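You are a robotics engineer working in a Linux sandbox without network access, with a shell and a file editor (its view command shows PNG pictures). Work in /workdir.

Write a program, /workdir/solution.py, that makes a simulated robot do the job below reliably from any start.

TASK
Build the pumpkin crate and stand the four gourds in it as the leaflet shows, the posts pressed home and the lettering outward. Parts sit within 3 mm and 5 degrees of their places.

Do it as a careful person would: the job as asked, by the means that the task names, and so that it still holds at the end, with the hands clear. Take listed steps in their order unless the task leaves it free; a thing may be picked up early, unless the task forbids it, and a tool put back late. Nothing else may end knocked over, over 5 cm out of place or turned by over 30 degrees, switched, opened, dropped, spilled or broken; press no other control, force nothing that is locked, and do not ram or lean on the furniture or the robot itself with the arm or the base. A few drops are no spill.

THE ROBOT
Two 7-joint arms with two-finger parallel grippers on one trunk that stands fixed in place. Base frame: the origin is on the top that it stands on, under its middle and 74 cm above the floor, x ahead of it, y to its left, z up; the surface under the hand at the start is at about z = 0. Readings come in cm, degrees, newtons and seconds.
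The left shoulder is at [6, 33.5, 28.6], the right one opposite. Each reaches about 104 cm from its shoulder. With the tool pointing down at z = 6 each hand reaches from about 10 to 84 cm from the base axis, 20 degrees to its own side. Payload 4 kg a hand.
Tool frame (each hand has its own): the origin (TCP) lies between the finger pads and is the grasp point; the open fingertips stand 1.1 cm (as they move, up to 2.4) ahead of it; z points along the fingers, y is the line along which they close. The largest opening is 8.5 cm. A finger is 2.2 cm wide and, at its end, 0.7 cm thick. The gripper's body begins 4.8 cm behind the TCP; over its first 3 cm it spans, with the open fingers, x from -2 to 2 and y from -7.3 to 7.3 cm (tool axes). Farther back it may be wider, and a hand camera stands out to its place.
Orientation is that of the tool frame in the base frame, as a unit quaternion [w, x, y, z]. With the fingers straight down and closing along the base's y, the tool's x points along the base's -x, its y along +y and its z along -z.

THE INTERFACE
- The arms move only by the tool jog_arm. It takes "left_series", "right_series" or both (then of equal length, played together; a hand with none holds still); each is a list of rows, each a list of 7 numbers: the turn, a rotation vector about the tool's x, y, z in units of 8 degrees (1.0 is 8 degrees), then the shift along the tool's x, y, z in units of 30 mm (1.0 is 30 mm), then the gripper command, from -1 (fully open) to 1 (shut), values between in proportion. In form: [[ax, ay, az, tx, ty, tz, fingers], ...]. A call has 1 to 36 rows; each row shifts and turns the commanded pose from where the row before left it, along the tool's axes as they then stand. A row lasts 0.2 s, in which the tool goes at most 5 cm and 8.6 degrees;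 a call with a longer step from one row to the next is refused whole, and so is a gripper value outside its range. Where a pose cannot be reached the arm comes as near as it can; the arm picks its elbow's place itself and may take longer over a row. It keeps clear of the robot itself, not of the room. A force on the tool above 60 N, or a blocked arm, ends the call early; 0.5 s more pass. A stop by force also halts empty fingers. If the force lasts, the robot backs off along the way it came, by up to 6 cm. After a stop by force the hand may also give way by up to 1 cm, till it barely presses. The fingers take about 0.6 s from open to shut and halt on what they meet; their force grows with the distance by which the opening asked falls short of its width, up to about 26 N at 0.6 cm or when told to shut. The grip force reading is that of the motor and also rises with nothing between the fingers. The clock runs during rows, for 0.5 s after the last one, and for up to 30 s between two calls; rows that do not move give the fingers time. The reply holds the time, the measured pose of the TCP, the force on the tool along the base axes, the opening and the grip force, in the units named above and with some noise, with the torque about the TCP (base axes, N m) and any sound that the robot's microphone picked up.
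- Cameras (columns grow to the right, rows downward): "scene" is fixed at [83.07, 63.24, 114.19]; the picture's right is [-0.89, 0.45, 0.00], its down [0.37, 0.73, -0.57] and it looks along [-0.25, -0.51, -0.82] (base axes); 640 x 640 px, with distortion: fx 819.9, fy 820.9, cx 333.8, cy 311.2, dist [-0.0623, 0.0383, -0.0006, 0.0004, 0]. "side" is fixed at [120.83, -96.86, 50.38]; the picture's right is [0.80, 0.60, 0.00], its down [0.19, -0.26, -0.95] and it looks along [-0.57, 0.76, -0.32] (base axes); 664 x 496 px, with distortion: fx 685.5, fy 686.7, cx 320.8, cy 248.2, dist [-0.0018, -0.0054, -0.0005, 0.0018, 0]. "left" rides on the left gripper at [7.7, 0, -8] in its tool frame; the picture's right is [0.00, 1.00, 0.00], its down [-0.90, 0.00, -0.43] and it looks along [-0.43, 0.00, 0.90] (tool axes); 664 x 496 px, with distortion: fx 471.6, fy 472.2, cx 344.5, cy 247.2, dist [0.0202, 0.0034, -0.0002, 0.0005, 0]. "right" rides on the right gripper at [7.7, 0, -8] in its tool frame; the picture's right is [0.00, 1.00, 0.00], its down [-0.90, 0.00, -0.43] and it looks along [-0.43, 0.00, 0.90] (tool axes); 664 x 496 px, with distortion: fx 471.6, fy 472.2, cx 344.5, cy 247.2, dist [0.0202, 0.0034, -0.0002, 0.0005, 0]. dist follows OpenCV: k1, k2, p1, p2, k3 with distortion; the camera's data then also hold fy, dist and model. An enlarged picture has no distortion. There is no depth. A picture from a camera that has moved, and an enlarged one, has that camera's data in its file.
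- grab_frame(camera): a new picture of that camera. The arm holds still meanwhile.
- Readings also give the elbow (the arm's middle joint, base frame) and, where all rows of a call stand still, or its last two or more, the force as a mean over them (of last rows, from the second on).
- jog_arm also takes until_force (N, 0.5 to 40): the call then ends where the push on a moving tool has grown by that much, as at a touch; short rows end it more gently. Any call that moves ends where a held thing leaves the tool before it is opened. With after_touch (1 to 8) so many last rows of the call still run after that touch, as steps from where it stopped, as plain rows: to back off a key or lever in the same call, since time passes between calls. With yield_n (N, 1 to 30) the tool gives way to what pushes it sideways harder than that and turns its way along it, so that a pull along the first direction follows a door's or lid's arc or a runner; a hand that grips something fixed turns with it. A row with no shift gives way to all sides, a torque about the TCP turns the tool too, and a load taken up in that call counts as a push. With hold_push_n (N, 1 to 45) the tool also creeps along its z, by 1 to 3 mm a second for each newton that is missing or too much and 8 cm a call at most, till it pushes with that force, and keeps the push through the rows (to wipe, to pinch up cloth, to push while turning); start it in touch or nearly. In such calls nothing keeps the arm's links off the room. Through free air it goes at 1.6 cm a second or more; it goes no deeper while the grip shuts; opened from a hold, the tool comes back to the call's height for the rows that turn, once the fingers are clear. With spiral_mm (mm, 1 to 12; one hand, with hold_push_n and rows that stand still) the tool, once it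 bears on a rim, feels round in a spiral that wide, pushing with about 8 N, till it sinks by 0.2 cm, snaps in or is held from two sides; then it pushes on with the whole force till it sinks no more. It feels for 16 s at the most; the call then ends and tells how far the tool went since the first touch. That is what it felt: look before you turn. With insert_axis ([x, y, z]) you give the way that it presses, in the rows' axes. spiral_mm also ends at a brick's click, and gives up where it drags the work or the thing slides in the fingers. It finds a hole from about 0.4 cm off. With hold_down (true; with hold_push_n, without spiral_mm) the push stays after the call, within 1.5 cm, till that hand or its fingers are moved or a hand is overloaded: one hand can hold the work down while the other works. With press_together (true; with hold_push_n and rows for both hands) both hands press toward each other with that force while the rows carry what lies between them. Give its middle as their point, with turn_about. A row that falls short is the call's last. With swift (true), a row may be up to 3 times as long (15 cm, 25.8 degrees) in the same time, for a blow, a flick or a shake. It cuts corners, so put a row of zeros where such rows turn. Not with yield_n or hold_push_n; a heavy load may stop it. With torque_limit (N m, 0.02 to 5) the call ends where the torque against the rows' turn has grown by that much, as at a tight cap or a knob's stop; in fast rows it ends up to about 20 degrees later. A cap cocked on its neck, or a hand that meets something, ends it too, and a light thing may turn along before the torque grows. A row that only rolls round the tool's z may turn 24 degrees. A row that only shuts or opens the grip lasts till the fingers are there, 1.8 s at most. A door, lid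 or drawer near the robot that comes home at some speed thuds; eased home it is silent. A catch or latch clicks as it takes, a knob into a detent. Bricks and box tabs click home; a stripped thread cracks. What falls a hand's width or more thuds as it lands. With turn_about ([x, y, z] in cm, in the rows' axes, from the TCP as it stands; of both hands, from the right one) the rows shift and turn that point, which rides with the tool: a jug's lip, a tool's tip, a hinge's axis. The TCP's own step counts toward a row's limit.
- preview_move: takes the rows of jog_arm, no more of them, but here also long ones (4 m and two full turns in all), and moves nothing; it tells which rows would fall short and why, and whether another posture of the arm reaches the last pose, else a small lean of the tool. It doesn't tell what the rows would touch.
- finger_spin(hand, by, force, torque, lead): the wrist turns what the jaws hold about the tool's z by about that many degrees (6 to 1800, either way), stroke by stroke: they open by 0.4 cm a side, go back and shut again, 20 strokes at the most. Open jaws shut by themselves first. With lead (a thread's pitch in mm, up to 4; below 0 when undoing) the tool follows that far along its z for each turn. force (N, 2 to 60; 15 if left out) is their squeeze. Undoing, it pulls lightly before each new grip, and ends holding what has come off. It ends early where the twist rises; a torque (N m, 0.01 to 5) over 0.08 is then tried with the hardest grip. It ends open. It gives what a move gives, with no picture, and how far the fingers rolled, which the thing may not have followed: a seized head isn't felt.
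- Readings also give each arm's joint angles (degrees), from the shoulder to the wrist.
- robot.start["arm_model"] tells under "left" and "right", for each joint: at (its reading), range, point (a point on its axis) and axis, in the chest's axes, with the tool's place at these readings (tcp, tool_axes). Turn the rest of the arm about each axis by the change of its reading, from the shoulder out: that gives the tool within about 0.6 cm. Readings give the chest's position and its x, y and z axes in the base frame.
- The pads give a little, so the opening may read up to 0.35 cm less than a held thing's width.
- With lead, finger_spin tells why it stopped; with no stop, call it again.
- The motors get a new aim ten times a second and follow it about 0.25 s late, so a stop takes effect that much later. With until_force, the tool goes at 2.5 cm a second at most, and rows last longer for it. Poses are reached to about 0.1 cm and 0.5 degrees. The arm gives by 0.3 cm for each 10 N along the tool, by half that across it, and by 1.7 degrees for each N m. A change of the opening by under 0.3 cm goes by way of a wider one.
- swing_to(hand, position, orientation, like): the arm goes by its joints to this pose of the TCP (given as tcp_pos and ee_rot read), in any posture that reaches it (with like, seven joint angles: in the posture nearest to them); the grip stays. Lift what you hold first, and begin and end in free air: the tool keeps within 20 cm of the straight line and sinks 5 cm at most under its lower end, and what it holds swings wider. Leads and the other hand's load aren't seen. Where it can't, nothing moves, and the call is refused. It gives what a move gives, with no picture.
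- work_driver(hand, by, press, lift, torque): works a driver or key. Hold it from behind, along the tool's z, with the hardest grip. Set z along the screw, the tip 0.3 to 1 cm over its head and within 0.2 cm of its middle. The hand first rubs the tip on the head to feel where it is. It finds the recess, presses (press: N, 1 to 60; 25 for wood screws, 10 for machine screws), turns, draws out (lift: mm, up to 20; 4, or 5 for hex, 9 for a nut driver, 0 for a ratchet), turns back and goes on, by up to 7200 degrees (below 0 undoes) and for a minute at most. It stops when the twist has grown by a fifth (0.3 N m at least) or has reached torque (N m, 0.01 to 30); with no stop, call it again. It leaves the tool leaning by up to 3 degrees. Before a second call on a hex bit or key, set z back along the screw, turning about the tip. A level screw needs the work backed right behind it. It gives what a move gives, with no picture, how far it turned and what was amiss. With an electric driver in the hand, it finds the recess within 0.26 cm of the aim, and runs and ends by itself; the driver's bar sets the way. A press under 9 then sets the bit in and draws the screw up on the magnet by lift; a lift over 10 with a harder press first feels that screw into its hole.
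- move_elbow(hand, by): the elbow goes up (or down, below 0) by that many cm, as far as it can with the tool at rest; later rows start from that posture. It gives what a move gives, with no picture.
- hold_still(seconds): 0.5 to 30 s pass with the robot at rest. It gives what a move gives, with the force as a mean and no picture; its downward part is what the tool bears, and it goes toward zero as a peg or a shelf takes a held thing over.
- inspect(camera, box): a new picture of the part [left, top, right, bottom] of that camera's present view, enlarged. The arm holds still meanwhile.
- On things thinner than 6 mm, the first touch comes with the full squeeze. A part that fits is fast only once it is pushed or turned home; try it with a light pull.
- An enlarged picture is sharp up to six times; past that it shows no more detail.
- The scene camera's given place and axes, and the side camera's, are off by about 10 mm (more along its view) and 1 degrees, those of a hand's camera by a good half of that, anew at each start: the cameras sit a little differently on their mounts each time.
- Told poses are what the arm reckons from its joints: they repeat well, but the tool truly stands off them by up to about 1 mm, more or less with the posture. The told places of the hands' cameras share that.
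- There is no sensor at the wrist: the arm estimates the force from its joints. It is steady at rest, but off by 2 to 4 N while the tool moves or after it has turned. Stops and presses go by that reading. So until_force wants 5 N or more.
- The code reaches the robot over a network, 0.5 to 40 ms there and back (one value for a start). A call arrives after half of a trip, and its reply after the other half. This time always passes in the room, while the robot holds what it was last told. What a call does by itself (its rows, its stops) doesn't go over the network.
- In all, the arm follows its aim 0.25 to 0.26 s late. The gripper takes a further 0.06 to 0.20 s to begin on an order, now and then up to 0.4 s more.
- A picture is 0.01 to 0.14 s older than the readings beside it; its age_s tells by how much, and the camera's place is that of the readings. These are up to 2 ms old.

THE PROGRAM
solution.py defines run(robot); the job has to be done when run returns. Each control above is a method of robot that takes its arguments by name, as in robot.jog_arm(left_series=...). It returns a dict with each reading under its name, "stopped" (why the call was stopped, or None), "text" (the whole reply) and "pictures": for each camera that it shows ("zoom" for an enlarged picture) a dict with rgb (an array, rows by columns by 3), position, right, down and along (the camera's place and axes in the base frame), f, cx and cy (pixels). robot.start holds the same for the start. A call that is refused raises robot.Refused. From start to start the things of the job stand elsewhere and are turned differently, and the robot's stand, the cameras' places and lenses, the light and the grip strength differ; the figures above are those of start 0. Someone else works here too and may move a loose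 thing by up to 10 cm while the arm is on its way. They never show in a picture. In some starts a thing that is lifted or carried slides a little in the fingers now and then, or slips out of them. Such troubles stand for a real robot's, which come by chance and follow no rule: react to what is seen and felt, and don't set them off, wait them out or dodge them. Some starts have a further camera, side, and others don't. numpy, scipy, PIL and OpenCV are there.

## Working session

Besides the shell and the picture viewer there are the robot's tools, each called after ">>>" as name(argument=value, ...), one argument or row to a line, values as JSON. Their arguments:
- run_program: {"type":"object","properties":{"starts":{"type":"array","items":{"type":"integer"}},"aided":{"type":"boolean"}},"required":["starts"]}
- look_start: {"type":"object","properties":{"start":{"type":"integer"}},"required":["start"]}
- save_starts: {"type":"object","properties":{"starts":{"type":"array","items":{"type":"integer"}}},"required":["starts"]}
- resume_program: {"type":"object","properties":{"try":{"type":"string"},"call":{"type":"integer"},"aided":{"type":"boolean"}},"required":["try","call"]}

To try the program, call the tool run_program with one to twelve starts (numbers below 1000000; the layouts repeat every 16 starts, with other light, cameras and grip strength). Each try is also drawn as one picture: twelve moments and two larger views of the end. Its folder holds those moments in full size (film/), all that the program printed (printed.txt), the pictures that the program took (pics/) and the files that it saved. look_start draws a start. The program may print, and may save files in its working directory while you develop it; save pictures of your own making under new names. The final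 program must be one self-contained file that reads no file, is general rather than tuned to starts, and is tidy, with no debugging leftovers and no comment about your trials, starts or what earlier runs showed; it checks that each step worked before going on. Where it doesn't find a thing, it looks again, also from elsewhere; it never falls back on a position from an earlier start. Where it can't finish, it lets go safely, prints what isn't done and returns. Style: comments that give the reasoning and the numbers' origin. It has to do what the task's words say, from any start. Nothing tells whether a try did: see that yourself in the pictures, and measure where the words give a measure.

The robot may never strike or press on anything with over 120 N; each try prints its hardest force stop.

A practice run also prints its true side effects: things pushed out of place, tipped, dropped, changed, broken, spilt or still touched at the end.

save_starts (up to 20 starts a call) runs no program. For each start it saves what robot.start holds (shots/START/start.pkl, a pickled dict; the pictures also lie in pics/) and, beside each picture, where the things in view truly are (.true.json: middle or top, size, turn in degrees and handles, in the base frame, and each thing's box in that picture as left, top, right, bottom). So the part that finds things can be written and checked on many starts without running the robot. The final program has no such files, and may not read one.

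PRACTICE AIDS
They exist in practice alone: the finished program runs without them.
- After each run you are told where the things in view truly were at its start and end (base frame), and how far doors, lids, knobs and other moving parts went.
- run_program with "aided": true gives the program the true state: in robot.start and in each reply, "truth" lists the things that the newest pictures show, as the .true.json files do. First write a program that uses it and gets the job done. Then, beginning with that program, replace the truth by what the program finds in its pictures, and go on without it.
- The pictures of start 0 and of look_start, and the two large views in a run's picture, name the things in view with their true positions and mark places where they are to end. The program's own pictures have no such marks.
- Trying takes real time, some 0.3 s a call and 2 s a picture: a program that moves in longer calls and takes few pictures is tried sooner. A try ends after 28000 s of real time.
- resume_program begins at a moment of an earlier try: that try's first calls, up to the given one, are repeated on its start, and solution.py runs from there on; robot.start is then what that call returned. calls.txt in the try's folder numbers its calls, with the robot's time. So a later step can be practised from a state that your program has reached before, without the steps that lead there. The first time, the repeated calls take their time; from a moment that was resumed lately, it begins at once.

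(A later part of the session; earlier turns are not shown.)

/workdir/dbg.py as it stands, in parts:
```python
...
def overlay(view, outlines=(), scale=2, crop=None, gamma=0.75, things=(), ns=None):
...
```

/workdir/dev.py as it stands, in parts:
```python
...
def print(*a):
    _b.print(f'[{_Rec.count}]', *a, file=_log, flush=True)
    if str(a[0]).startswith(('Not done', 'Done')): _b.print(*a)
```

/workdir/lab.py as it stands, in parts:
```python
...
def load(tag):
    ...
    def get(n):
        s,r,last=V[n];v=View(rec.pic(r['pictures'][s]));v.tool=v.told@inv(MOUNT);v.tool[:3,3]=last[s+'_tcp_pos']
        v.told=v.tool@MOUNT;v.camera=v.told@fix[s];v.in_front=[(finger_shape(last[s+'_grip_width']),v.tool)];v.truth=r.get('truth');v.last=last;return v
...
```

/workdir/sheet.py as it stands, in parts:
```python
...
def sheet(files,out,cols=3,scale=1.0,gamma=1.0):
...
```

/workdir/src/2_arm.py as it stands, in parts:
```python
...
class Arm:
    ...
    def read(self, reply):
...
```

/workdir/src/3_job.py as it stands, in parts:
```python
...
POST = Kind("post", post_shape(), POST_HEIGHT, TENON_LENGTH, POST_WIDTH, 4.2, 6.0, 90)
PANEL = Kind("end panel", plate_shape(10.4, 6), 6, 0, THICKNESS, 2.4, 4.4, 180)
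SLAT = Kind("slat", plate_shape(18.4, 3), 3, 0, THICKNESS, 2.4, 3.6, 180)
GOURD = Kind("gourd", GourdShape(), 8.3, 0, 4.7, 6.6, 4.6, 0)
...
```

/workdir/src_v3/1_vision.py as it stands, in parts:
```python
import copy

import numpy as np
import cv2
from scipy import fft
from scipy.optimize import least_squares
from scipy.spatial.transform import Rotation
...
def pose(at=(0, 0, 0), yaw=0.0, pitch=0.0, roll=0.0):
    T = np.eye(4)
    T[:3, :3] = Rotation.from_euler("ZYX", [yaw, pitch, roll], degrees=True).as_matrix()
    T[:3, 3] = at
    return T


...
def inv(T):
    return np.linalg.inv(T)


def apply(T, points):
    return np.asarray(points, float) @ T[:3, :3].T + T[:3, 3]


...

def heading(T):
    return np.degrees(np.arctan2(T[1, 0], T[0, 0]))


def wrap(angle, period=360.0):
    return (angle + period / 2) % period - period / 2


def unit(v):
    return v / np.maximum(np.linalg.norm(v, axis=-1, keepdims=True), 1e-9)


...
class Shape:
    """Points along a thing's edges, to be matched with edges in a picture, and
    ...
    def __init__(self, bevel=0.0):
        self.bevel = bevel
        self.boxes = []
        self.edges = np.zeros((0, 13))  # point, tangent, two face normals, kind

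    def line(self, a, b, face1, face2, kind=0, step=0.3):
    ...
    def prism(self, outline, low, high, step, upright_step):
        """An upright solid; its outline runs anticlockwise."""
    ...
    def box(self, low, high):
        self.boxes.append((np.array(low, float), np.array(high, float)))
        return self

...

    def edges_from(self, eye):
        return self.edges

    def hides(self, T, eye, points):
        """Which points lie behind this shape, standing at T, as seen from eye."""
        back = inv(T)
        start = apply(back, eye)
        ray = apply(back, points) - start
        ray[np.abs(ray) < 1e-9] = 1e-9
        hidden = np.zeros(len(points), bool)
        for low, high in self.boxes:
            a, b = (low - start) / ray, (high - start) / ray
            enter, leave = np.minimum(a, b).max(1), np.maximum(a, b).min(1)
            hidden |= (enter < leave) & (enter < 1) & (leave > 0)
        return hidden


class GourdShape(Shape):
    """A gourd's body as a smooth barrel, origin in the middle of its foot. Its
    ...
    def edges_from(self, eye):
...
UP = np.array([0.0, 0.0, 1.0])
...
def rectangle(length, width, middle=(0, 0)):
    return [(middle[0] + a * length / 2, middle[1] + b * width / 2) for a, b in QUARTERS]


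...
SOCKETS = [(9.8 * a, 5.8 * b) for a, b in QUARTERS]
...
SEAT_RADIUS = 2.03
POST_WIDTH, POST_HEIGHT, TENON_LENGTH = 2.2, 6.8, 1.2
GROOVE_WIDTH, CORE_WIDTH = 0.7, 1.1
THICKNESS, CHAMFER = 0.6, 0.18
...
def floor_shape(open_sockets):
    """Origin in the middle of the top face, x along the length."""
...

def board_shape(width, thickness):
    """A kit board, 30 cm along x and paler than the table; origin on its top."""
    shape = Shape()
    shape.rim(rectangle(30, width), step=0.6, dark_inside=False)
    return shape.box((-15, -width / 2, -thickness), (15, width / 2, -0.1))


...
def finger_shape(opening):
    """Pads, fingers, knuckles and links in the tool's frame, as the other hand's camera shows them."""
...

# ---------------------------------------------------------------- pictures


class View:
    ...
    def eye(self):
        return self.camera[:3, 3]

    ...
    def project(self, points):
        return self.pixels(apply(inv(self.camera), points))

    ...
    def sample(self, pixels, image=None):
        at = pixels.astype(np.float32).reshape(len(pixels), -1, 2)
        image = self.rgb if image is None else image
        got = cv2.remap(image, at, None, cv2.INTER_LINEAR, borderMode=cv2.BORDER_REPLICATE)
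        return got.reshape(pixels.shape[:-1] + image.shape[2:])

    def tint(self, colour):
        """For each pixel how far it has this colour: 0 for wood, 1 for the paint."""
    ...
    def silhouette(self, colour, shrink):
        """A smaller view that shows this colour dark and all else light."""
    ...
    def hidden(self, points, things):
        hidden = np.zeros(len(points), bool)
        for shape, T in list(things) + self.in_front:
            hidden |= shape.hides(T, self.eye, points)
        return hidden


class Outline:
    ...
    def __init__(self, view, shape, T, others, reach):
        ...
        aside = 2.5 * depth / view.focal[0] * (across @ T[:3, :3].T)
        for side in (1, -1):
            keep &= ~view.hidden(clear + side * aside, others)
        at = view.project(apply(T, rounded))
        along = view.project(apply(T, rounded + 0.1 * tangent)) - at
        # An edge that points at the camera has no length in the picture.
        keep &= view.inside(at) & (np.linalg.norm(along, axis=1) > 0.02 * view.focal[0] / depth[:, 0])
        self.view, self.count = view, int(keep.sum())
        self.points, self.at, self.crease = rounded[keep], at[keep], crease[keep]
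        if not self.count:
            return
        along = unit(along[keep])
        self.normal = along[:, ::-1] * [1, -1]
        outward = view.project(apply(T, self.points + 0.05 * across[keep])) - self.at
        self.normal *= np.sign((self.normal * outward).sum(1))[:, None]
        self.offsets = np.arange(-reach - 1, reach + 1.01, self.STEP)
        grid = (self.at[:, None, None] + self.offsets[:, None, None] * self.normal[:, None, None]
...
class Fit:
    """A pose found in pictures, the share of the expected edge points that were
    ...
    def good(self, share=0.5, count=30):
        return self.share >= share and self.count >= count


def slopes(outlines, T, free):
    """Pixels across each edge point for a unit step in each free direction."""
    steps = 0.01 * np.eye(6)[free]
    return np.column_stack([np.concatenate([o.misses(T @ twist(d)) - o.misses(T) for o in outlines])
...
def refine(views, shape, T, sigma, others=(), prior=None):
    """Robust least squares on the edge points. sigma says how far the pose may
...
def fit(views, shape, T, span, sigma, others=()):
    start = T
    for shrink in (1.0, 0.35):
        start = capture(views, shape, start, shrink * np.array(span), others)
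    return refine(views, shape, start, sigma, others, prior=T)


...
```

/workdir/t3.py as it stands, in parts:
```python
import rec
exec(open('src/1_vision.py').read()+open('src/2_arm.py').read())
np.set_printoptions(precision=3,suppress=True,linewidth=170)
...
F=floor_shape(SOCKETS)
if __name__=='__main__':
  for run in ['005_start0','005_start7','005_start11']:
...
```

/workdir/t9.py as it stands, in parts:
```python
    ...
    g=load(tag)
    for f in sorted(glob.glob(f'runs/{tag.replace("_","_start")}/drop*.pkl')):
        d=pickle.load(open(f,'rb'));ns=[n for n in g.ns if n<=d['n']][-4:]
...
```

View /workdir/v/t.png

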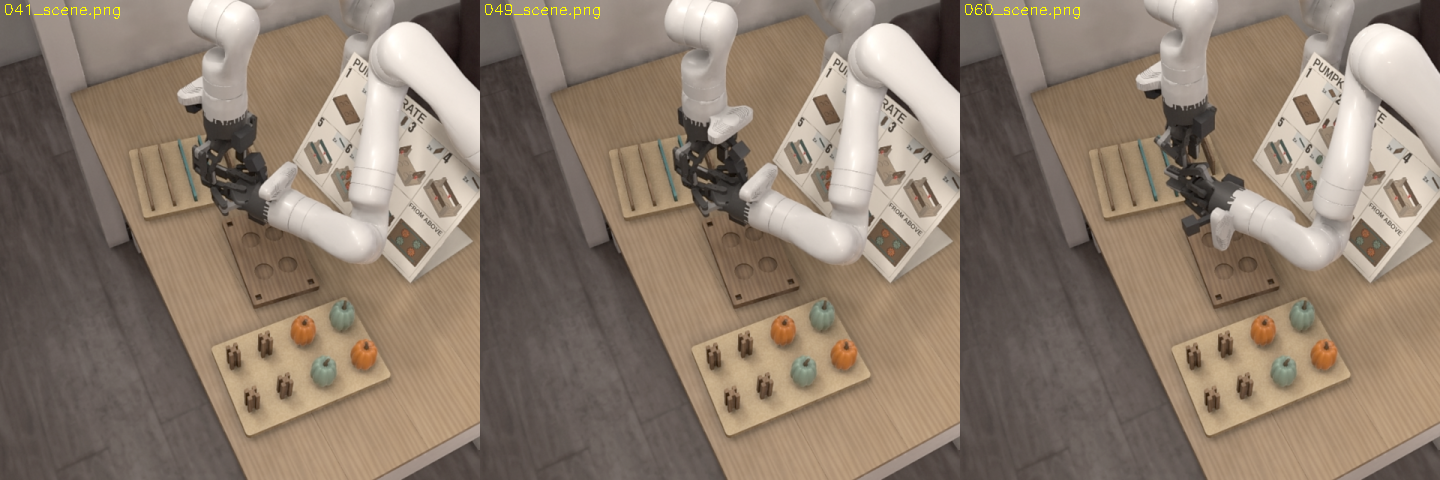

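```bash
cd /workdir && python - <<'E'
import glob,re,numpy as np
np.set_printoptions(precision=2,suppress=True,linewidth=170)
P=[];G=[];LP=[];LG=[];pk={}
for f in glob.glob('runs/011_*/log.txt'):
    L=open(f).read().split('\n')
    for i,l in enumerate(L):
        m=re.search(r'fit (post|gourd|slat|end panel) \[(.*)\] ([\d.]+) (\d+)',l)
        if m and 'lower' in L[i-1]+L[i-2]*('NO' in L[i-1]):
            v=np.r_[np.array(m[2].split(),float),float(m[3]),int(m[4])];lw=np.array(re.search(r'lower \[(.*?)\]',L[i-1])[1].split(),float)
            (P if m[1]=='post' else G).append(v);(LP if m[1]=='post' else LG).append(lw)
        if m and 'grip' in L[i+1]: pk.setdefault(m[1],[]).append(np.r_[np.array(m[2].split(),float),float(m[3]),int(m[4])])
for n,A in (('post after',P),('post lower',LP),('gourd after',G),('gourd lower',LG),*pk.items()):
    A=np.array(A);print(n,len(A),'\n min',A.min(0),'\n med',np.median(A,0),'\n max',A.max(0))
E
grep -h -B2 -A6 "NO SNAP" runs/011_*/log.txt | cut -c1-150 | head -24
```

```text
post after 45 
 min [ -0.12  -0.1   -0.41  -0.57  -0.48  -0.69   0.73 107.  ] 
 med [ -0.05  -0.03  -0.1   -0.04   0.05  -0.12   0.86 125.  ] 
 max [  0.05   0.05   0.07   0.57   0.49   0.76   0.97 166.  ]
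post lower 45 
 min [-0.06 -0.05 -0.04 -0.14 -0.34 -0.32] 
 med [-0.01  0.    0.    0.    0.   -0.02] 
 max [0.06 0.04 0.15 0.12 0.34 0.41]
gourd after 36 
 min [-0.12 -0.06  0.    0.    0.    0.    0.48 29.  ] 
 med [ 0.01  0.01  0.    0.    0.    0.    0.72 35.  ] 
 max [ 0.09  0.11  0.    0.    0.    0.    0.84 47.  ]
gourd lower 36 
 min [-0.06 -0.08 -0.23 -0.33 -0.32 -0.44] 
 med [ 0.03  0.01 -0.09  0.    0.   -0.08] 
 max [0.1  0.06 0.04 0.48 0.35 0.45]
post 46 
 min [ -0.07  -0.04   0.     0.     0.    -0.34   0.84 107.  ] 
 med [ -0.01  -0.01   0.     0.     0.     0.01   0.97 131.5 ] 
 max [  0.04   0.04   0.     0.     0.     0.3    1.   168.  ]
end panel 20 
 min [ 0.   -0.09  0.    0.    0.   -0.62  0.45 17.  ] 
 med [ 0.   -0.02  0.    0.    0.    0.04  0.81 51.  ] 
 max [ 0.    0.03  0.    0.    0.    0.4   0.96 82.  ]
slat 36 
 min [-0.   -0.09  0.    0.    0.   -0.27  0.67 28.  ] 
 med [ 0.   -0.01  0.    0.    0.   -0.04  0.94 62.  ] 
 max [-0.    0.07  0.    0.    0.    0.28  1.   86.  ]
gourd 36 
 min [-0.05 -0.07  0.    0.    0.   -0.    0.62 23.  ] 
 med [ 0.07 -0.01  0.    0.    0.    0.    0.8  32.  ] 
 max [ 0.15  0.08  0.    0.    0.   -0.    0.97 40.  ]
[109]     align 2 0.032 [ 0.02 -0.   -0.01 -0.2   0.02 -0.21]
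[110]     lower [ 0.01 -0.01  1.01 -0.2  -0.02  0.21] [-0.5 -0.4 -0.1] True 
[110]    NO SNAP
[111]    held 2.2
[111]    fit post [-0.01  0.01 -0.02 -0.   -0.07 -0.03] 0.94 103
[111]    slid [-0.01  0.01 -0.02 -0.   -0.07 -0.03]
[113]    held 2.2
[113]    fit post [-0.01  0.01 -0.02 -0.   -0.15  0.02] 0.93 102
[113]    slid [-0.01  0.01 -0.02 -0.   -0.15  0.02]
--
[69]     align 0 0.044 [ 0.05  0.02 -0.77 -0.01 -0.11 -0.13]
[70]     lower [ 0.03 -0.06  1.03  0.1   0.1   0.13] [-1.8 -0.5  0.2] True 
[70]    NO SNAP
[71]    held 2.18
[71]    fit post [ 0.07 -0.02  0.05 -0.01 -0.1   0.6 ] 0.9 101
[71]    slid [ 0.07 -0.02  0.05 -0.01 -0.1   0.6 ]
[73]    held 2.18
[73]    fit post [ 0.12 -0.02  0.07 -0.01 -0.31  0.71] 0.88 99
[73]    slid [ 0.12 -0.02  0.07 -0.01 -0.31  0.71]
```

```bash
cd /workdir && cp -r src src_v3b && python - <<'E'
s=open('src/1_vision.py').read()
s=s.replace('''import copy

import numpy as np
import cv2
from scipy import fft
''','''"""Builds the pumpkin crate and stands the four gourds in it.

The leaflet's order is: posts, end panels, plain slats, lettered slats, gourds.
Everything is measured with the hand cameras, by fitting the known edges of the
parts to the pictures. The left hand sets the posts and gourds. The right hand
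threads the walls into their grooves while the left one's camera looks on. A part
that slips, or isn't where it was, is searched for, stood up and fetched again.
"""

import copy
import itertools

import cv2
import numpy as np
from scipy import fft, ndimage
''')
s=s.replace('''def heading(T):
''','''def about(point, turn):
    """The same turn, about this point."""
    return pose(point) @ turn @ inv(pose(point))


def heading(T):
''')
s=s.replace('''def wrap(angle,''','''def slant(direction):
    """The angle between a unit vector and straight up."""
    return np.degrees(np.arccos(np.clip(direction[2], -1, 1)))


def wrap(angle,''')
s=s.replace('''    def edges_from(self, eye):
        return self.edges
''','''    def edges_from(self, eye):
        return self.edges

    def tops(self):
        """The corners of each level face that it shows from above."""
        return [[(x, y, high[2]) for x, y in rectangle(*(high - low)[:2], (high + low) / 2)]
                for low, high in self.boxes]
''')
s=s.replace('''    def hides(self, T, eye, points):
        scale = 0.96''','''    def tops(self):
        """Steps that enclose the ribs and the crooked stem."""
        return [[apply(pose(yaw=angle), (radius, 0, z)) for angle in range(0, 360, 30)]
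                for radius, z in ((2.5, 5.2), (2.1, 6.3), (1.5, 7.0), (0.7, 8.3))]

    def hides(self, T, eye, points):
        scale = 0.96''')
s=s.replace('''POST_WIDTH, POST_HEIGHT, TENON_LENGTH = 2.2, 6.8, 1.2
''','''SEAT_DEPTH = 0.4
POST_WIDTH, POST_HEIGHT = 2.2, 6.8
TENON_WIDTH, TENON_LENGTH = 1.2, 1.2
''')
s=s.replace('''def board_shape(''','''def peg_shape(width, low, high):
    """A post's tenon or a gourd's stem, in the frame of its part."""
    shape = Shape(bevel=0.1)
    shape.prism(rectangle(width, width), low, high, 0.12, 0.12)
    return shape.box((-width / 2, -width / 2, low), (width / 2, width / 2, high))


def handle_shape():
    """The straight rims of the hand hole near an end panel's top, on both faces."""
    shape = Shape(bevel=0.05)
    for side, (z, inward) in itertools.product((1, -1), ((3.6, UP), (5.0, -UP))):
        y = side * THICKNESS / 2
        shape.line((-1.7, y, z), (1.7, y, z), (0, side, 0), inward, step=0.15)
    return shape.box((-2.4, -THICKNESS / 2, 0), (2.4, THICKNESS / 2, 3.6)).box((-2.4, -THICKNESS / 2, 5), (2.4, THICKNESS / 2, 6))


def board_shape(''')
s=s.replace('''# ---------------------------------------------------------------- pictures
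''','''def hand_points(opening):
    """Points all through the hand and wrist, in the tool's frame, close enough
    together that no part fits between them."""
    shape = finger_shape(opening)
    shape.box((-2, -4.5, -8), (2, 4.5, -4.8)).box((-4, -4.5, -15), (4, 4.5, -8))  # palm, motor
    shape.box((4, -2.5, -12.5), (10.5, 2.5, -6.8))                                # camera
    shape.box((-4.5, -4.5, -35), (4.5, 4.5, -15)).box((4.5, -4.5, -20), (9, 4.5, -15))  # wrist
    grids = [np.meshgrid(*(np.linspace(a, b, int((b - a) / spacing) + 2) for a, b in zip(low, high)))
             for low, high in shape.boxes for spacing in [np.clip((high - low).min() / 5, 0.4, 1.0)]]
    return np.vstack([np.stack(grid, -1).reshape(-1, 3) for grid in grids])


class Relief:
    """How high the known things stand over each spot of the table, with their
    sides widened by a margin."""

    CELL, CORNER, SIZE = 0.1, np.array([0, -80]), np.array([900, 1600])

    def __init__(self, things, margin):
        heights = np.zeros(self.SIZE[::-1], np.float32)
        tops = [apply(T, top) for shape, T in things for top in shape.tops()]
        for top in sorted(tops, key=lambda top: top[:, 2].max()):
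            cv2.fillConvexPoly(heights, self.cells(top).astype(np.int32), top[:, 2].max())
        width = 2 * round(margin / self.CELL) + 1
        self.heights = cv2.dilate(heights, cv2.getStructuringElement(cv2.MORPH_ELLIPSE, (width, width)))

    def cells(self, points):
        return np.clip(np.rint((points[..., :2] - self.CORNER) / self.CELL), 0, self.SIZE - 1).astype(int)

    def over(self, points):
        """How far each point lies above it."""
        cells = self.cells(points)
        return points[..., 2] - self.heights[cells[..., 1], cells[..., 0]]


# ---------------------------------------------------------------- pictures
''')
s=s.replace('''        return self.share >= share and self.count >= count
''','''        return self.share >= share and self.count >= count


def best_of(fits):
    return max(fits, key=lambda found: found.count * found.share)
''')
open('src/1_vision.py','w').write(s)
E
cat > src/2_search.py <<'E'


# ---------------------------------------------------------------- searching for a fallen part


class EdgeMap:
    """The straight edges in a view: as a list of end points, and as maps of how
    near each pixel is to an edge of each direction."""

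    DIRECTIONS = 16

    def __init__(self, view):
        self.view = view
        # In red, the teal paint stands out from the wood as well as shade does.
        red = cv2.GaussianBlur(view.rgb[..., 0], (0, 0), 0.6)
        red = np.clip(255 * (red / np.percentile(red, 99)) ** 0.7, 0, 255).astype(np.uint8)
        ends = cv2.createLineSegmentDetector(quant=1.2).detect(red)[0].reshape(-1, 2, 2).astype(float)
        way = ends[:, 1:] - ends[:, :1]
        along = ends[:, :1] + np.linspace(0.1, 0.9, 9)[:, None] * way
        across = 1.5 * unit(way)[..., ::-1] * [1, -1]
        a, b = view.sample(along + across).mean(1), view.sample(along - across).mean(1)
        contrast = np.abs(a - b).max(1) / ((a + b).mean(1) / 2 + 15)
        length = np.linalg.norm(way[:, 0], axis=1)
        keep = (length > 7) & (contrast > 0.05)  # grain stays under 5 %
        self.ends, self.length, self.strong = ends[keep], length[keep], contrast[keep] > 0.12
        columns, rows = np.meshgrid(*(np.arange(0, n, 4) for n in view.size))
        beyond_fingers = view.eye + 20 * view.rays(np.c_[columns.ravel(), rows.ravel()])
        self.open = ~view.hidden(beyond_fingers, ()).reshape(rows.shape)
        self.draw(np.ones(len(self.ends), bool))

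    def direction(self, way):
        return np.arctan2(way[..., 1], way[..., 0]) / np.pi * self.DIRECTIONS

    def draw(self, chosen):
        """Make the maps from these edges; they fade out 2.5 px from an edge."""
        self.maps = np.zeros((self.DIRECTIONS, *self.view.size[::-1]), np.float32)
        direction = self.direction(self.ends[:, 1] - self.ends[:, 0])
        for k in range(self.DIRECTIONS):
            near = chosen & (np.abs(wrap(direction - k, self.DIRECTIONS)) <= 1)
            for edges, worth in ((near, 0.7), (near & self.strong, 1.0)):
                blank = np.ones(self.maps.shape[1:], np.uint8)
                cv2.polylines(blank, list(np.rint(self.ends[edges]).astype(np.int32)), False, 0)
                distance = np.minimum(cv2.distanceTransform(blank, cv2.DIST_L2, 3), 99)
                self.maps[k] = np.maximum(self.maps[k], worth / (1 + (distance / 2.5) ** 2) ** 1.5)

    def support(self, points, tangents):
        """How well the picture bears out edge points in the room: above 0 for, below 0
        against, 0 for those that are out of sight or seen end on."""
        at = self.view.project(points)
        way = self.view.project(points + tangents) - at
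        x, y = np.moveaxis(np.rint(np.clip(at, 0, self.view.size - 1)).astype(int), -1, 0)
        weight = self.view.inside(at) * self.open[y // 4, x // 4] * np.minimum(np.linalg.norm(way, axis=-1) / 10, 1)
        return weight * (self.maps[np.rint(self.direction(way)).astype(int) % self.DIRECTIONS, y, x] - 0.3)


def along_lines(lines, count=10):
    return lines[:, :1] + np.linspace(0, 1, count)[:, None] * (lines[:, 1:] - lines[:, :1])


def lift_edges(own, maps):
    """Each long edge of one picture as a line in the room: it is crossed with the edges
    of the other pictures, and the crossing that all of them bear out best is kept.
    Returns the edges' numbers, the lines' end points and their support."""
    numbers, lines = [], []
    long = np.flatnonzero(own.length > 18)
    rays = own.view.rays(own.ends[long]).reshape(-1, 2, 3)
    for other in maps:
        if other is own:
            continue
        theirs = other.view.rays(other.ends[other.length > 18]).reshape(-1, 2, 3)
        planes = unit(np.cross(theirs[:, 0], theirs[:, 1]))
        cut = np.einsum("aex,bx->abe", rays, planes)
        a, b = np.nonzero((np.abs(cut) > 0.08).all(-1))  # flatter cuts tell no depth
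        depth = (planes[b] @ (other.view.eye - own.view.eye))[:, None] / cut[a, b]
        ends = own.view.eye + rays[a] * depth[..., None]
        middle = unit(ends.mean(1) - other.view.eye)
        overlap = (middle[:, None] * theirs[b]).sum(-1).min(1) > (theirs[b, 0] * theirs[b, 1]).sum(-1)
        keep = overlap & ((ends[..., 2] > -0.4) & (ends[..., 2] < 16)).all(1)
        numbers.append(long[a[keep]])
        lines.append(ends[keep])
    numbers, lines = np.concatenate(numbers), np.concatenate(lines)
    tangents = unit(lines[:, 1:] - lines[:, :1])
    support = sum(m.support(along_lines(lines), tangents).mean(1) for m in maps)
    order = np.argsort(-support)
    best = order[np.unique(numbers[order], return_index=True)[1]]
    return numbers[best], lines[best], support[best]


def poses_on_line(line, edges):
    """The poses that lay one of a shape's edges, given by their ends, along the line."""
    def frame(a, b):
        T = pose((a + b) / 2)
        T[:3, :3] = Rotation.align_vectors([b - a], [(1, 0, 0)])[0].as_matrix()
        return T

    rolls = np.array([pose(roll=angle) for angle in range(0, 360, 6)])
    poses = []
    for ends, (a, b) in itertools.product((line, line[::-1]), np.array(edges, float)):
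        play = max(np.linalg.norm(b - a) - np.linalg.norm(line[1] - line[0]), 0) / 2 + 0.3
        start, back = frame(*ends), inv(frame(a, b))
        poses += [start @ pose((x, 0, 0)) @ rolls @ back for x in np.linspace(-play, play, int(play / 0.18) + 2)]
    return np.concatenate(poses)


def search_edges(views, shape, long_edges, relief):
    """The likeliest poses of a straight-edged part that may lie anywhere and any way up.
    Edges that lie on the relief belong to known things and are left out."""
    maps = [EdgeMap(view) for view in views]
    lifted = [lift_edges(own, maps) for own in maps]
    for own, (numbers, lines, support) in zip(maps, lifted):
        known = (relief.over(along_lines(lines)) < 0.3).mean(1) > 0.7
        own.draw(~np.isin(np.arange(len(own.ends)), numbers[known]))
        support[known] = 0
    lines, support = (np.concatenate([found[k] for found in lifted]) for k in (1, 2))
    worth = np.maximum(support - 0.8, 0) * np.minimum(np.linalg.norm(lines[:, 1] - lines[:, 0], axis=1), 10)
    edges = shape.edges[np.linspace(0, len(shape.edges) - 1, 80).astype(int)]
    found = []
    while len(found) < 12 and (worth > 0).any():
        line = lines[worth.argmax()]
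        worth[np.linalg.norm(np.cross(lines - line[0], unit(line[1] - line[0])), axis=-1).max(1) < 0.4] = 0
        poses = poses_on_line(line, long_edges)
        points, tangents, face1, face2 = (edges[:, k:k + 3] @ poses[:, :3, :3].transpose(0, 2, 1) for k in (0, 3, 6, 9))
        points += poses[:, None, :3, 3]
        score = -10.0 * (points[..., 2] < -0.3).sum(1)
        for m in maps:
            facing = np.maximum(*(((m.view.eye - points) * face).sum(-1) for face in (face1, face2))) > 0
            score += (m.support(points, tangents) * facing * (relief.over(points) > -0.3)).sum(1)
        found.append((score.max(), poses[score.argmax()]))
    return [T for score, T in sorted(found, key=lambda pair: -pair[0])[:5] if score > 0]


def search_gourd(views, colour, middle, others, relief):
    """Poses to try for a gourd that may stand or lie anywhere near middle: its waist is
    where all views show its colour and no known thing is."""
    cell = 0.6
    across = np.arange(-24, 24, cell)
    grid = np.stack(np.meshgrid(middle[0] + across, middle[1] + across, np.arange(-4, 16, cell)), -1)
    points = grid.reshape(len(grid), -1, 3)
    seen, painted = [], []
    for view in views:
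        at = view.project(points)
        seen.append(view.inside(at).ravel())
        painted.append(seen[-1] & (view.sample(at, view.tint(colour)) > 0.65).ravel())
    points = points.reshape(-1, 3)
    solid = np.sum(painted, 0) >= 2
    left, votes = np.flatnonzero(solid), 0
    for view, inside, paint in zip(views, seen, painted):
        clear = inside[left] & ~view.hidden(points[left], others)
        solid[left[clear & ~paint[left]]] = False
        votes += clear
    solid[left[votes < 2]] = False
    cover = ndimage.gaussian_filter(solid.reshape(grid.shape[:3]).astype(np.float32), 1.5 / cell)
    cover[relief.over(grid) < 1.5] = 0
    if cover.max() < 0.25:
        return []
    waist = grid[np.unravel_index(cover.argmax(), cover.shape)]
    turns = [(0, 0)] + [(yaw, 45) for yaw in range(0, 360, 60)] + [(yaw, 90) for yaw in range(0, 180, 30)]
    return [pose(waist, yaw, pitch) @ pose(-GourdShape.WAIST * UP) for yaw, pitch in turns]
E
git mv 2>/dev/null; mv src/3_job.py src/5_job.py; mv src/2_arm.py src/3_arm.py
cat > t11.py <<'E'
from lab import *
import time,sys
K={k.name:k for k in (POST,PANEL,SLAT,GOURD)}
MARK={'post':peg_shape(1.2,-1.2,0),'gourd':peg_shape(.55,7,8.2),'end panel':handle_shape()}
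def cases(tags):
    for tag in tags:
        g=load(tag)
        for f in sorted(glob.glob(f'runs/{tag.replace("_","_start")}/drop*.pkl')):
            d=pickle.load(open(f,'rb'));ns=[n for n in g.ns if n<=d['n']][-d.get('views',4):]
            yield tag,d,ns,g
def things(d):
    return [(K[n].shape,T) for n,c,T,p in d['parts']]+[(board_shape(19,1.8),d['boards'][0]),(board_shape(21.5,1.5),d['boards'][1]),(floor_shape(SOCKETS),d['floor'])]
if __name__=='__main__':
  ims=[]
  for tag,d,ns,g in cases(sys.argv[1].split(',')):
    kind=K[d['kind']]
    if len(sys.argv)>2 and kind.name not in sys.argv[2]: continue
    vs=[g(n) for n in ns];oth=things(d);t0=time.time();rel=Relief(oth,.3)
    L=kind.shape.boxes[0][1][0] if kind is not GOURD else 0
    if kind is GOURD:
        Ts=search_gourd(vs,d['colour'],d['before'][:3,3],oth,rel);t1=time.time();sv=[v.silhouette(d['colour'],1) for v in vs]
        fs=[fit(sv,kind.shape,T,[.8,.8,.8,0,0,0],[2,2,2,25,25,0],oth) for T in Ts+[d['home']]]
        fs=[best_of(fs)];fs=[refine(sv,kind.shape,fs[0].T,[2,2,2,25,25,0],oth)]
    else:
        edges=[[(1.1,1.1,0),(1.1,1.1,6.8)],[(1.1,.35,0),(1.1,.35,6.8)]] if kind is POST else [[(-L,.3,0),(L,.3,0)]]
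        Ts=search_edges(vs,kind.shape,edges,rel);t1=time.time()
        fs=[refine(vs,kind.shape,T,[1,1,1,8,8,8],oth) for T in Ts+[d['home']]]
        fs=[refine(vs,kind.shape,f.T,[1,1,1,8,8,8],oth) for f in fs]
    f=best_of(fs);k=fs.index(f)
    flip=about((0,0,3.4 if kind in(POST,GOURD) else kind.top/2),pose(roll=180));sc=[]
    Tv=[f.T,f.T@flip]
    if kind.name in MARK:
        for T in Tv:
            m=refine(vs,MARK[kind.name],T,[.2,.2,.1,1,1,1] if kind is GOURD else [.02,.02,.02,.1,.1,.1],oth+[(kind.shape,T)]*(kind is not PANEL));sc.append((m.count,round(m.share,2)))
        T=Tv[int(np.argmax([c-.4*c/max(s,.01) for c,s in sc]))]
    else: T=max(Tv,key=lambda T:T[2,2])
    c=apply(T,(0,0,(kind.top-kind.below)/2))
    tr=min((t for v in vs for t in v.truth if kind.name in t['name']),key=lambda t:np.linalg.norm(t['centre']-c))
    print(tag,ns[-1],d['kind'],d['colour'],'rank',k,len(fs),round(f.share,2),f.count,c,c-tr['centre'],'tilt',round(slant(T[:3,2])),tr['tilt'],[(a,float(b)) for a,b in sc],round(t1-t0,1),round(time.time()-t1,1))
    if f.outlines:
        o=max(f.outlines,key=lambda o:o.count);im=dbg.overlay(o.view,[o],1.3,40);s=260/max(im.shape[:2]);ims.append(cv2.resize(im,None,fx=s,fy=s))
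  sheet.sheet(ims,'v/t.png',5,1)
E
(python t11.py 012_1,012_2,012_5 > v/o1.txt 2>&1 &) ; python t11.py 012_7,012_8,012_11,012_13; cat v/o1.txt
```

```text
012_7 95 post None rank 0 6 0.91 587 [62.95 16.39  5.78] [-0.05 -0.01 -0.02] tilt 0 0 [(37, 0.3), (4, 0.33)] 7.3 3.1
012_7 116 gourd green rank 0 1 0.52 126 [54.4  11.58  2.63] [-0.1  -0.02  0.23] tilt 83 88 [(70, 0.56), (57, 0.36)] 1.1 3.6
012_7 142 end panel None rank 1 6 0.77 316 [ 39.85 -17.65   1.09] [ 0.05 -0.05 -0.01] tilt 75 77 [(1, 0.01), (93, 0.67)] 6.5 1.8
012_7 169 slat None rank 0 6 0.65 387 [ 62.59 -16.54   2.45] [-0.31  0.06 -0.15] tilt 14 7 [] 11.0 2.1
012_7 204 slat teal rank 2 6 0.91 461 [ 53.97 -23.46   1.83] [-0.03 -0.06  0.03] tilt 87 90 [] 9.2 2.3
012_8 98 post None rank 1 5 0.5 208 [40.65 -4.54  1.2 ] [-5.35 -4.64 -4.6 ] tilt 85 0 [(0, 0.0), (3, 0.04)] 5.8 2.7
012_8 120 gourd green rank 0 1 0.55 94 [49.61 24.35  5.82] [ 0.01 -0.05 -0.18] tilt 2 0 [(34, 0.42), (0, 0.0)] 0.5 4.3
012_8 146 end panel None rank 1 6 0.91 358 [45.75 -9.43  4.81] [-0.05 -0.03  0.01] tilt 0 0 [(32, 0.31), (52, 0.55)] 5.9 2.7
012_8 171 slat None rank 1 6 0.88 431 [ 62.56 -31.95   1.9 ] [-0.04 -0.05  0.1 ] tilt 88 90 [] 11.6 3.4
012_8 205 slat teal rank 1 6 0.96 394 [ 53.32 -26.49   2.97] [-0.08  0.01 -0.03] tilt 7 6 [] 10.9 2.8
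012_11 94 post None rank 1 6 0.87 417 [64.05 34.9   2.76] [-0.05  0.1  -0.14] tilt 90 90 [(0, 0.0), (130, 0.86)] 7.7 4.3
012_11 116 gourd green rank 0 1 0.51 86 [32.21 20.35  2.55] [-0.19  0.15  0.15] tilt 98 88 [(17, 0.21), (49, 0.49)] 0.4 5.1
012_11 142 end panel None rank 0 6 0.62 108 [24.36 20.74  5.01] [-16.64   9.94   0.21] tilt 90 0 [(16, 0.35), (29, 0.47)] 5.1 1.9
012_11 166 slat None rank 1 6 0.7 413 [48.02  3.02  2.7 ] [ 0.02 -0.18  0.6 ] tilt 69 90 [] 13.2 2.2
012_11 196 slat teal rank 4 6 0.82 447 [42.    2.08  2.75] [ 0.   -0.22  0.25] tilt 68 100 [] 12.2 2.1
012_13 95 post None rank 0 6 0.63 329 [51.94 21.    2.85] [ 0.14  0.   -0.05] tilt 91 90 [(1, 0.02), (79, 0.46)] 5.9 3.4
012_13 115 gourd green rank 0 1 0.54 97 [47.24 34.42  5.88] [ 0.04  0.02 -0.12] tilt 0 0 [(36, 0.45), (0, 0.0)] 0.4 3.2
012_13 143 end panel None rank 0 6 0.8 99 [43.32  5.53  0.56] [-4.18 -5.27 -4.24] tilt 93 0 [(0, 0.0), (0, 0.0)] 5.9 1.5
012_13 170 slat None rank 0 6 0.91 466 [56.03 -8.3   2.16] [ 0.03 -0.1  -0.14] tilt 25 25 [] 10.8 1.8
012_13 206 slat teal rank 0 6 0.78 302 [44.79 -1.24  3.23] [-0.01 -0.14 -0.07] tilt 1 0 [] 12.0 2.6
012_1 93 post None rank 1 5 0.72 360 [63.32 19.21  3.96] [-0.08  0.41 -0.94] tilt 21 21 [(35, 0.29), (0, 0.0)] 6.5 2.4
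012_1 118 gourd green rank 0 1 0.53 112 [39.6  12.23  2.38] [ 0.   -0.07  0.18] tilt 90 95 [(51, 0.33), (17, 0.18)] 0.5 4.1
012_1 144 end panel None rank 4 6 0.87 311 [44.31 -9.68  4.8 ] [ 0.01  0.02 -0.  ] tilt 12 13 [(24, 0.28), (33, 0.4)] 6.4 1.6
012_1 168 slat None rank 1 6 0.88 506 [60.43 -8.49  1.36] [0.03 0.01 0.26] tilt 77 91 [] 11.0 2.4
012_1 196 slat teal rank 5 6 0.97 293 [ 53.43 -26.64   1.99] [-0.07 -0.04 -0.01] tilt 1 0 [] 9.9 1.6
012_2 94 post None rank 4 5 0.67 447 [59.05 19.72  5.68] [ 0.15 -0.08  1.08] tilt 179 0 [(0, 0.0), (81, 0.4)] 6.6 2.3
012_2 115 gourd orange rank 0 1 0.42 77 [36.25 28.05  5.66] [ 0.05  0.05 -0.34] tilt 1 0 [(47, 0.59), (0, 0.0)] 0.3 3.9
012_2 141 end panel None rank 0 6 0.8 272 [41.38 -7.29  4.75] [-0.02  0.01 -0.05] tilt 0 0 [(16, 0.2), (69, 0.76)] 6.5 2.2
012_2 165 slat None rank 5 6 0.89 302 [ 58.13 -31.22   2.04] [ 0.03 -0.02  0.04] tilt 2 0 [] 13.1 3.3
012_2 200 slat teal rank 0 6 0.92 451 [ 45.09 -18.68   8.22] [-0.01  0.02 -0.08] tilt 39 39 [] 11.6 2.3
012_5 96 post None rank 0 6 0.66 390 [60.66 11.07  1.14] [-0.04 -0.33  0.04] tilt 91 90 [(1, 0.01), (78, 0.47)] 5.5 3.4
012_5 117 gourd green rank 0 1 0.59 123 [41.73 20.58  5.94] [ 0.03 -0.02 -0.06] tilt 3 0 [(50, 0.42), (0, 0.0)] 0.5 5.5
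012_5 143 end panel None rank 0 6 0.74 202 [ 27.23 -15.35   0.87] [-15.47   5.95  -3.63] tilt 89 0 [(21, 0.31), (16, 0.23)] 7.3 2.4
012_5 167 slat None rank 5 6 0.79 261 [ 63.53 -28.32   2.  ] [-0.07 -0.02 -0.  ] tilt 3 0 [] 10.9 2.6
012_5 203 slat teal rank 1 6 0.92 436 [41.04 -3.07  3.32] [0.04 0.03 0.02] tilt 0 0 [] 11.0 2.1
```

```bash
cd /workdir && cat > t12.py <<'E'
from t11 import *
ims=[]
for tag,d,ns,g in cases(['012_1','012_11']):
    if (tag,ns[-1]) not in (('012_1',168),('012_11',166)): continue
    kind=K[d['kind']];vs=[g(n) for n in ns];oth=things(d);rel=Relief(oth,.3)
    Ts=search_edges(vs,kind.shape,[[(-9.2,.3,0),(9.2,.3,0)]],rel)
    fs=[refine(vs,kind.shape,refine(vs,kind.shape,T,[1,1,1,8,8,8],oth).T,[1,1,1,8,8,8],oth) for T in Ts]
    for T,f in zip(Ts,fs): print(round(slant(T[:3,2])),round(slant(f.T[:3,2])),apply(f.T,(0,0,1.5)),round(f.share,2),f.count)
    f=best_of(fs)
    ims+=[cv2.resize(dbg.overlay(o.view,[o],2.5,30),(760,260)) for o in f.outlines]
sheet.sheet(ims,'v/t.png',2,1)
E
python t12.py
```

```text
75 66 [60.41 -8.56  1.8 ] 0.66 347
90 103 [60.43 -8.49  1.36] 0.88 506
10 10 [60.4  -7.9   2.84] 0.35 176
6 10 [ 58.34 -26.56   2.99] 0.66 223
6 6 [59.18 -8.57  2.9 ] 0.56 310
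91 94 [48.06  3.15  2.02] 0.81 331
80 69 [48.02  3.02  2.7 ] 0.7 413
88 87 [48.07  3.04  2.02] 0.74 371
97 91 [50.46 12.76  1.78] 0.43 88
162 159 [ 59.2  -19.53   3.06] 0.73 161
```

View /workdir/v/t.png

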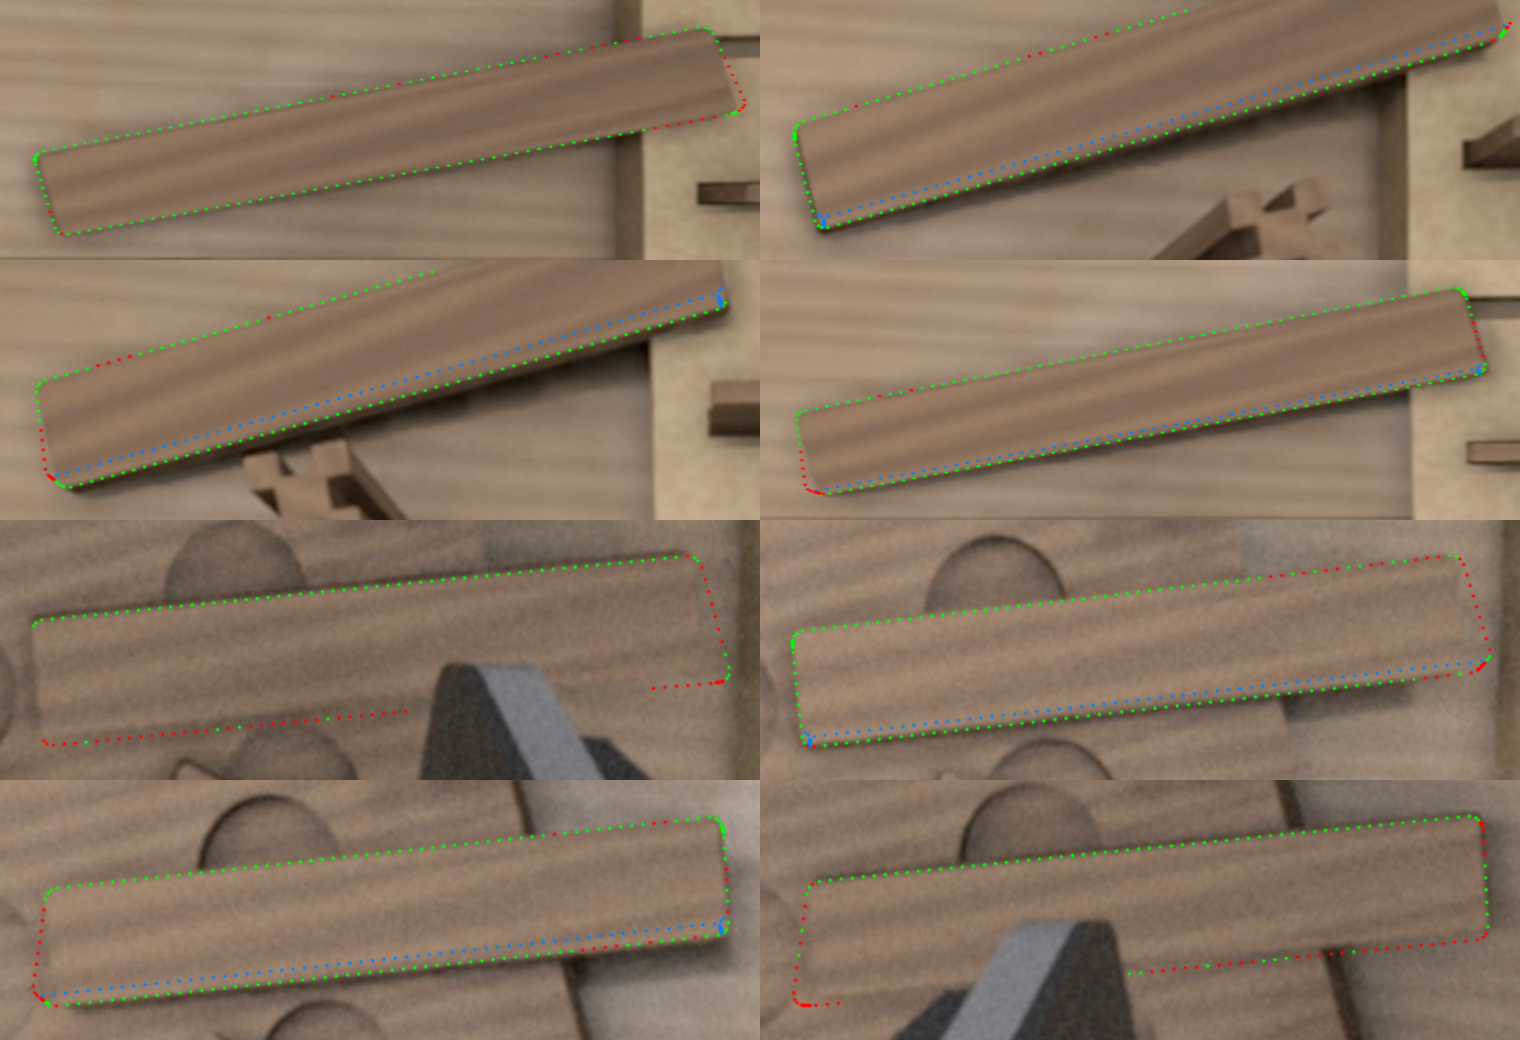

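```bash
cd /workdir && python - <<'E'
s=open('src/1_vision.py').read()
s=s.replace('''        self.bevel = bevel
        self.boxes = []
''','''        self.bevel = bevel
        self.faint_creases = True  # an edge between two faces in view may hardly show
        self.boxes = []
''')
s=s.replace('''    def tops(self):
        """The corners''','''    def upper(self, T):
        """The shape without the edges that are underneath when it lies at T: those merge
        with its shadow. The creases between lit tops and shaded sides show well."""
        shape = copy.copy(self)
        shape.edges = self.edges[(self.edges[:, 6:9] + self.edges[:, 9:12]) @ T[2, :3] > -0.5]
        shape.faint_creases = False
        return shape

    def tops(self):
        """The corners''')
s=s.replace("self.points, self.at, self.crease = rounded[keep], at[keep], crease[keep]","self.points, self.at, self.crease = rounded[keep], at[keep], crease[keep] & shape.faint_creases")
open('src/1_vision.py','w').write(s)
s=open('src/2_search.py').read()
s=s.replace('''        score = -10.0 * (points[..., 2] < -0.3).sum(1)
''','''        shows = (relief.over(points) > -0.3) * np.where((face1 + face2)[..., 2] > -0.5, 1, 0.3)
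        score = -10.0 * (points[..., 2] < -0.3).sum(1)
''').replace("facing * (relief.over(points) > -0.3)).sum(1)","facing * shows).sum(1)")
s+='''

def fit_fallen(views, shape, T, others, nudges=()):
    """Fit all six directions. Edges that run side by side are easily mistaken for each
    other, so the fit is begun again after each of the nudges."""
    def settle(T):
        for _ in range(2):
            found = refine(views, shape.upper(T), T, [1, 1, 1, 10, 10, 10], others)
            T = found.T
        return found

    found = settle(T)
    for nudge in nudges:
        found = best_of([found, settle(found.T @ nudge)])
    return found
'''
open('src/2_search.py','w').write(s)
s=open('t11.py').read()
s=s.replace("(floor_shape(SOCKETS),d['floor'])]","(floor_shape(SOCKETS),d['floor'])]\nLEAF=Shape()\nfor z in range(3,28,3): LEAF.box((5,-28,0),(33-.55*z,28,z))")
s=s.replace("rel=Relief(oth,.3)","rel=Relief(oth+[(LEAF,np.eye(4))],.3)")
a=s.index("        fs=[refine(vs,kind.shape,T,[1");b=s.index("    f=best_of(fs);k=")
s=s[:a]+'''        fs=[fit_fallen(vs,kind.shape,T,oth) for T in Ts+[d['home']]]
        fs=[f if f.outlines and np.mean(rel.over(apply(f.T,np.vstack([o.points for o in f.outlines])))>.2)>.6 else Fit(f.T) for f in fs]
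        k0=fs.index(best_of(fs))
        if kind is POST: N=[pose((0,0,z)) for z in (.5,-.5,1.1,-1.1)]
        else: N=[about((0,0,z),pose(roll=a*3/kind.top)) for z in (0,kind.top) for a in (12,-12)]+[pose((x,0,0)) for x in (.4,-.4)]
        fs[k0]=fit_fallen(vs,kind.shape,fs[k0].T,oth,N)
'''+s[b:]
open('t11.py','w').write(s)
E
(python t11.py 012_1,012_2,012_5 "post end panel slat"> v/o1.txt 2>&1 &) ; python t11.py 012_7,012_8,012_11,012_13 "post end panel slat"; cat v/o1.txt
```

```text
012_7 95 post None rank 0 6 0.91 622 [62.95 16.4   5.76] [-0.05 -0.   -0.04] tilt 0 0 [(38, 0.3), (0, 0.0)] 10.8 8.8
012_7 142 end panel None rank 0 6 0.78 316 [ 39.84 -17.67   1.12] [ 0.04 -0.07  0.02] tilt 78 77 [(5, 0.04), (93, 0.67)] 9.5 6.9
012_7 169 slat None rank 0 6 0.89 463 [ 62.88 -16.55   2.46] [-0.02  0.05 -0.14] tilt 7 7 [] 17.6 6.8
012_7 204 slat teal rank 0 6 0.86 512 [ 62.79 -16.6    2.54] [-0.01  0.   -0.06] tilt 7 7 [] 15.5 7.3
012_8 98 post None rank 1 3 0.46 196 [41.91 -8.14  1.14] [-4.09 -8.24 -4.66] tilt 84 0 [(0, 0.0), (0, 0.0)] 9.5 5.9
012_8 146 end panel None rank 0 6 0.88 374 [45.75 -9.42  4.81] [-0.05 -0.02  0.01] tilt 0 0 [(31, 0.3), (55, 0.58)] 9.3 7.0
012_8 171 slat None rank 1 6 0.93 419 [ 62.56 -31.93   1.89] [-0.04 -0.03  0.09] tilt 88 90 [] 16.0 7.1
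012_8 205 slat teal rank 1 6 0.93 438 [ 53.32 -26.5    2.97] [-0.08  0.   -0.03] tilt 7 6 [] 15.1 6.1
012_11 94 post None rank 1 6 0.9 556 [64.05 34.88  2.76] [-0.05  0.08 -0.14] tilt 90 90 [(0, 0.0), (138, 0.91)] 11.2 9.4
012_11 142 end panel None rank 0 6 0.79 369 [41.02 10.72  4.82] [ 0.02 -0.08  0.02] tilt 0 0 [(17, 0.22), (34, 0.41)] 11.1 9.5
012_11 166 slat None rank 1 6 0.77 376 [48.06  3.11  2.05] [ 0.06 -0.09 -0.05] tilt 86 90 [] 21.9 7.9
012_11 196 slat teal rank 4 6 0.97 421 [42.05  2.15  2.5 ] [ 0.05 -0.15  0.  ] tilt 80 100 [] 20.3 7.3
012_13 95 post None rank 1 6 0.73 337 [51.78 21.02  2.89] [-0.02  0.02 -0.01] tilt 90 90 [(4, 0.14), (114, 0.68)] 9.6 7.8
012_13 143 end panel None rank 2 6 0.41 194 [46.08 13.35  5.99] [-1.42  2.55  1.19] tilt 123 0 [(23, 0.21), (3, 0.02)] 9.4 6.6
012_13 170 slat None rank 0 6 0.85 543 [56.04 -8.28  2.13] [ 0.04 -0.08 -0.17] tilt 25 25 [] 18.9 7.5
012_13 206 slat teal rank 0 6 0.76 378 [44.82 -1.25  3.2 ] [ 0.02 -0.15 -0.1 ] tilt 0 0 [] 19.2 6.3
012_1 93 post None rank 1 5 0.96 592 [63.43 18.89  4.85] [ 0.03  0.09 -0.05] tilt 21 21 [(24, 0.24), (0, 0.0)] 10.5 7.9
012_1 144 end panel None rank 0 6 0.8 273 [44.32 -9.68  4.78] [ 0.02  0.02 -0.02] tilt 13 13 [(21, 0.24), (32, 0.39)] 9.4 6.6
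012_1 168 slat None rank 1 6 0.89 428 [60.42 -8.51  1.12] [ 0.02 -0.01  0.02] tilt 90 91 [] 17.4 7.1
012_1 196 slat teal rank 5 6 0.83 346 [ 53.43 -26.64   1.99] [-0.07 -0.04 -0.01] tilt 1 0 [] 17.3 6.6
012_2 94 post None rank 3 4 0.69 655 [59.05 19.71  5.67] [ 0.15 -0.09  1.07] tilt 179 0 [(0, 0.0), (81, 0.4)] 11.3 7.1
012_2 141 end panel None rank 0 6 0.83 330 [41.38 -7.28  4.75] [-0.02  0.02 -0.05] tilt 0 0 [(15, 0.19), (69, 0.76)] 10.1 7.0
012_2 165 slat None rank 5 6 0.87 426 [ 58.12 -31.23   2.06] [ 0.02 -0.03  0.06] tilt 1 0 [] 16.5 6.6
012_2 200 slat teal rank 0 6 0.91 441 [ 45.09 -18.67   8.2 ] [-0.01  0.03 -0.1 ] tilt 39 39 [] 16.8 7.0
012_5 96 post None rank 0 6 0.82 608 [60.66 11.27  1.07] [-0.04 -0.13 -0.03] tilt 90 90 [(145, 0.84), (3, 0.04)] 8.2 9.5
012_5 143 end panel None rank 2 6 0.71 257 [ 42.84 -21.39   3.3 ] [ 0.14 -0.09 -1.2 ] tilt 175 0 [(34, 0.44), (15, 0.18)] 11.4 8.5
012_5 167 slat None rank 5 6 0.87 448 [ 63.61 -28.3    1.99] [ 0.01 -0.   -0.01] tilt 1 0 [] 20.9 8.1
012_5 203 slat teal rank 0 6 0.94 476 [41.05 -3.06  3.3 ] [ 0.05  0.04 -0.  ] tilt 0 0 [] 21.1 7.3
```

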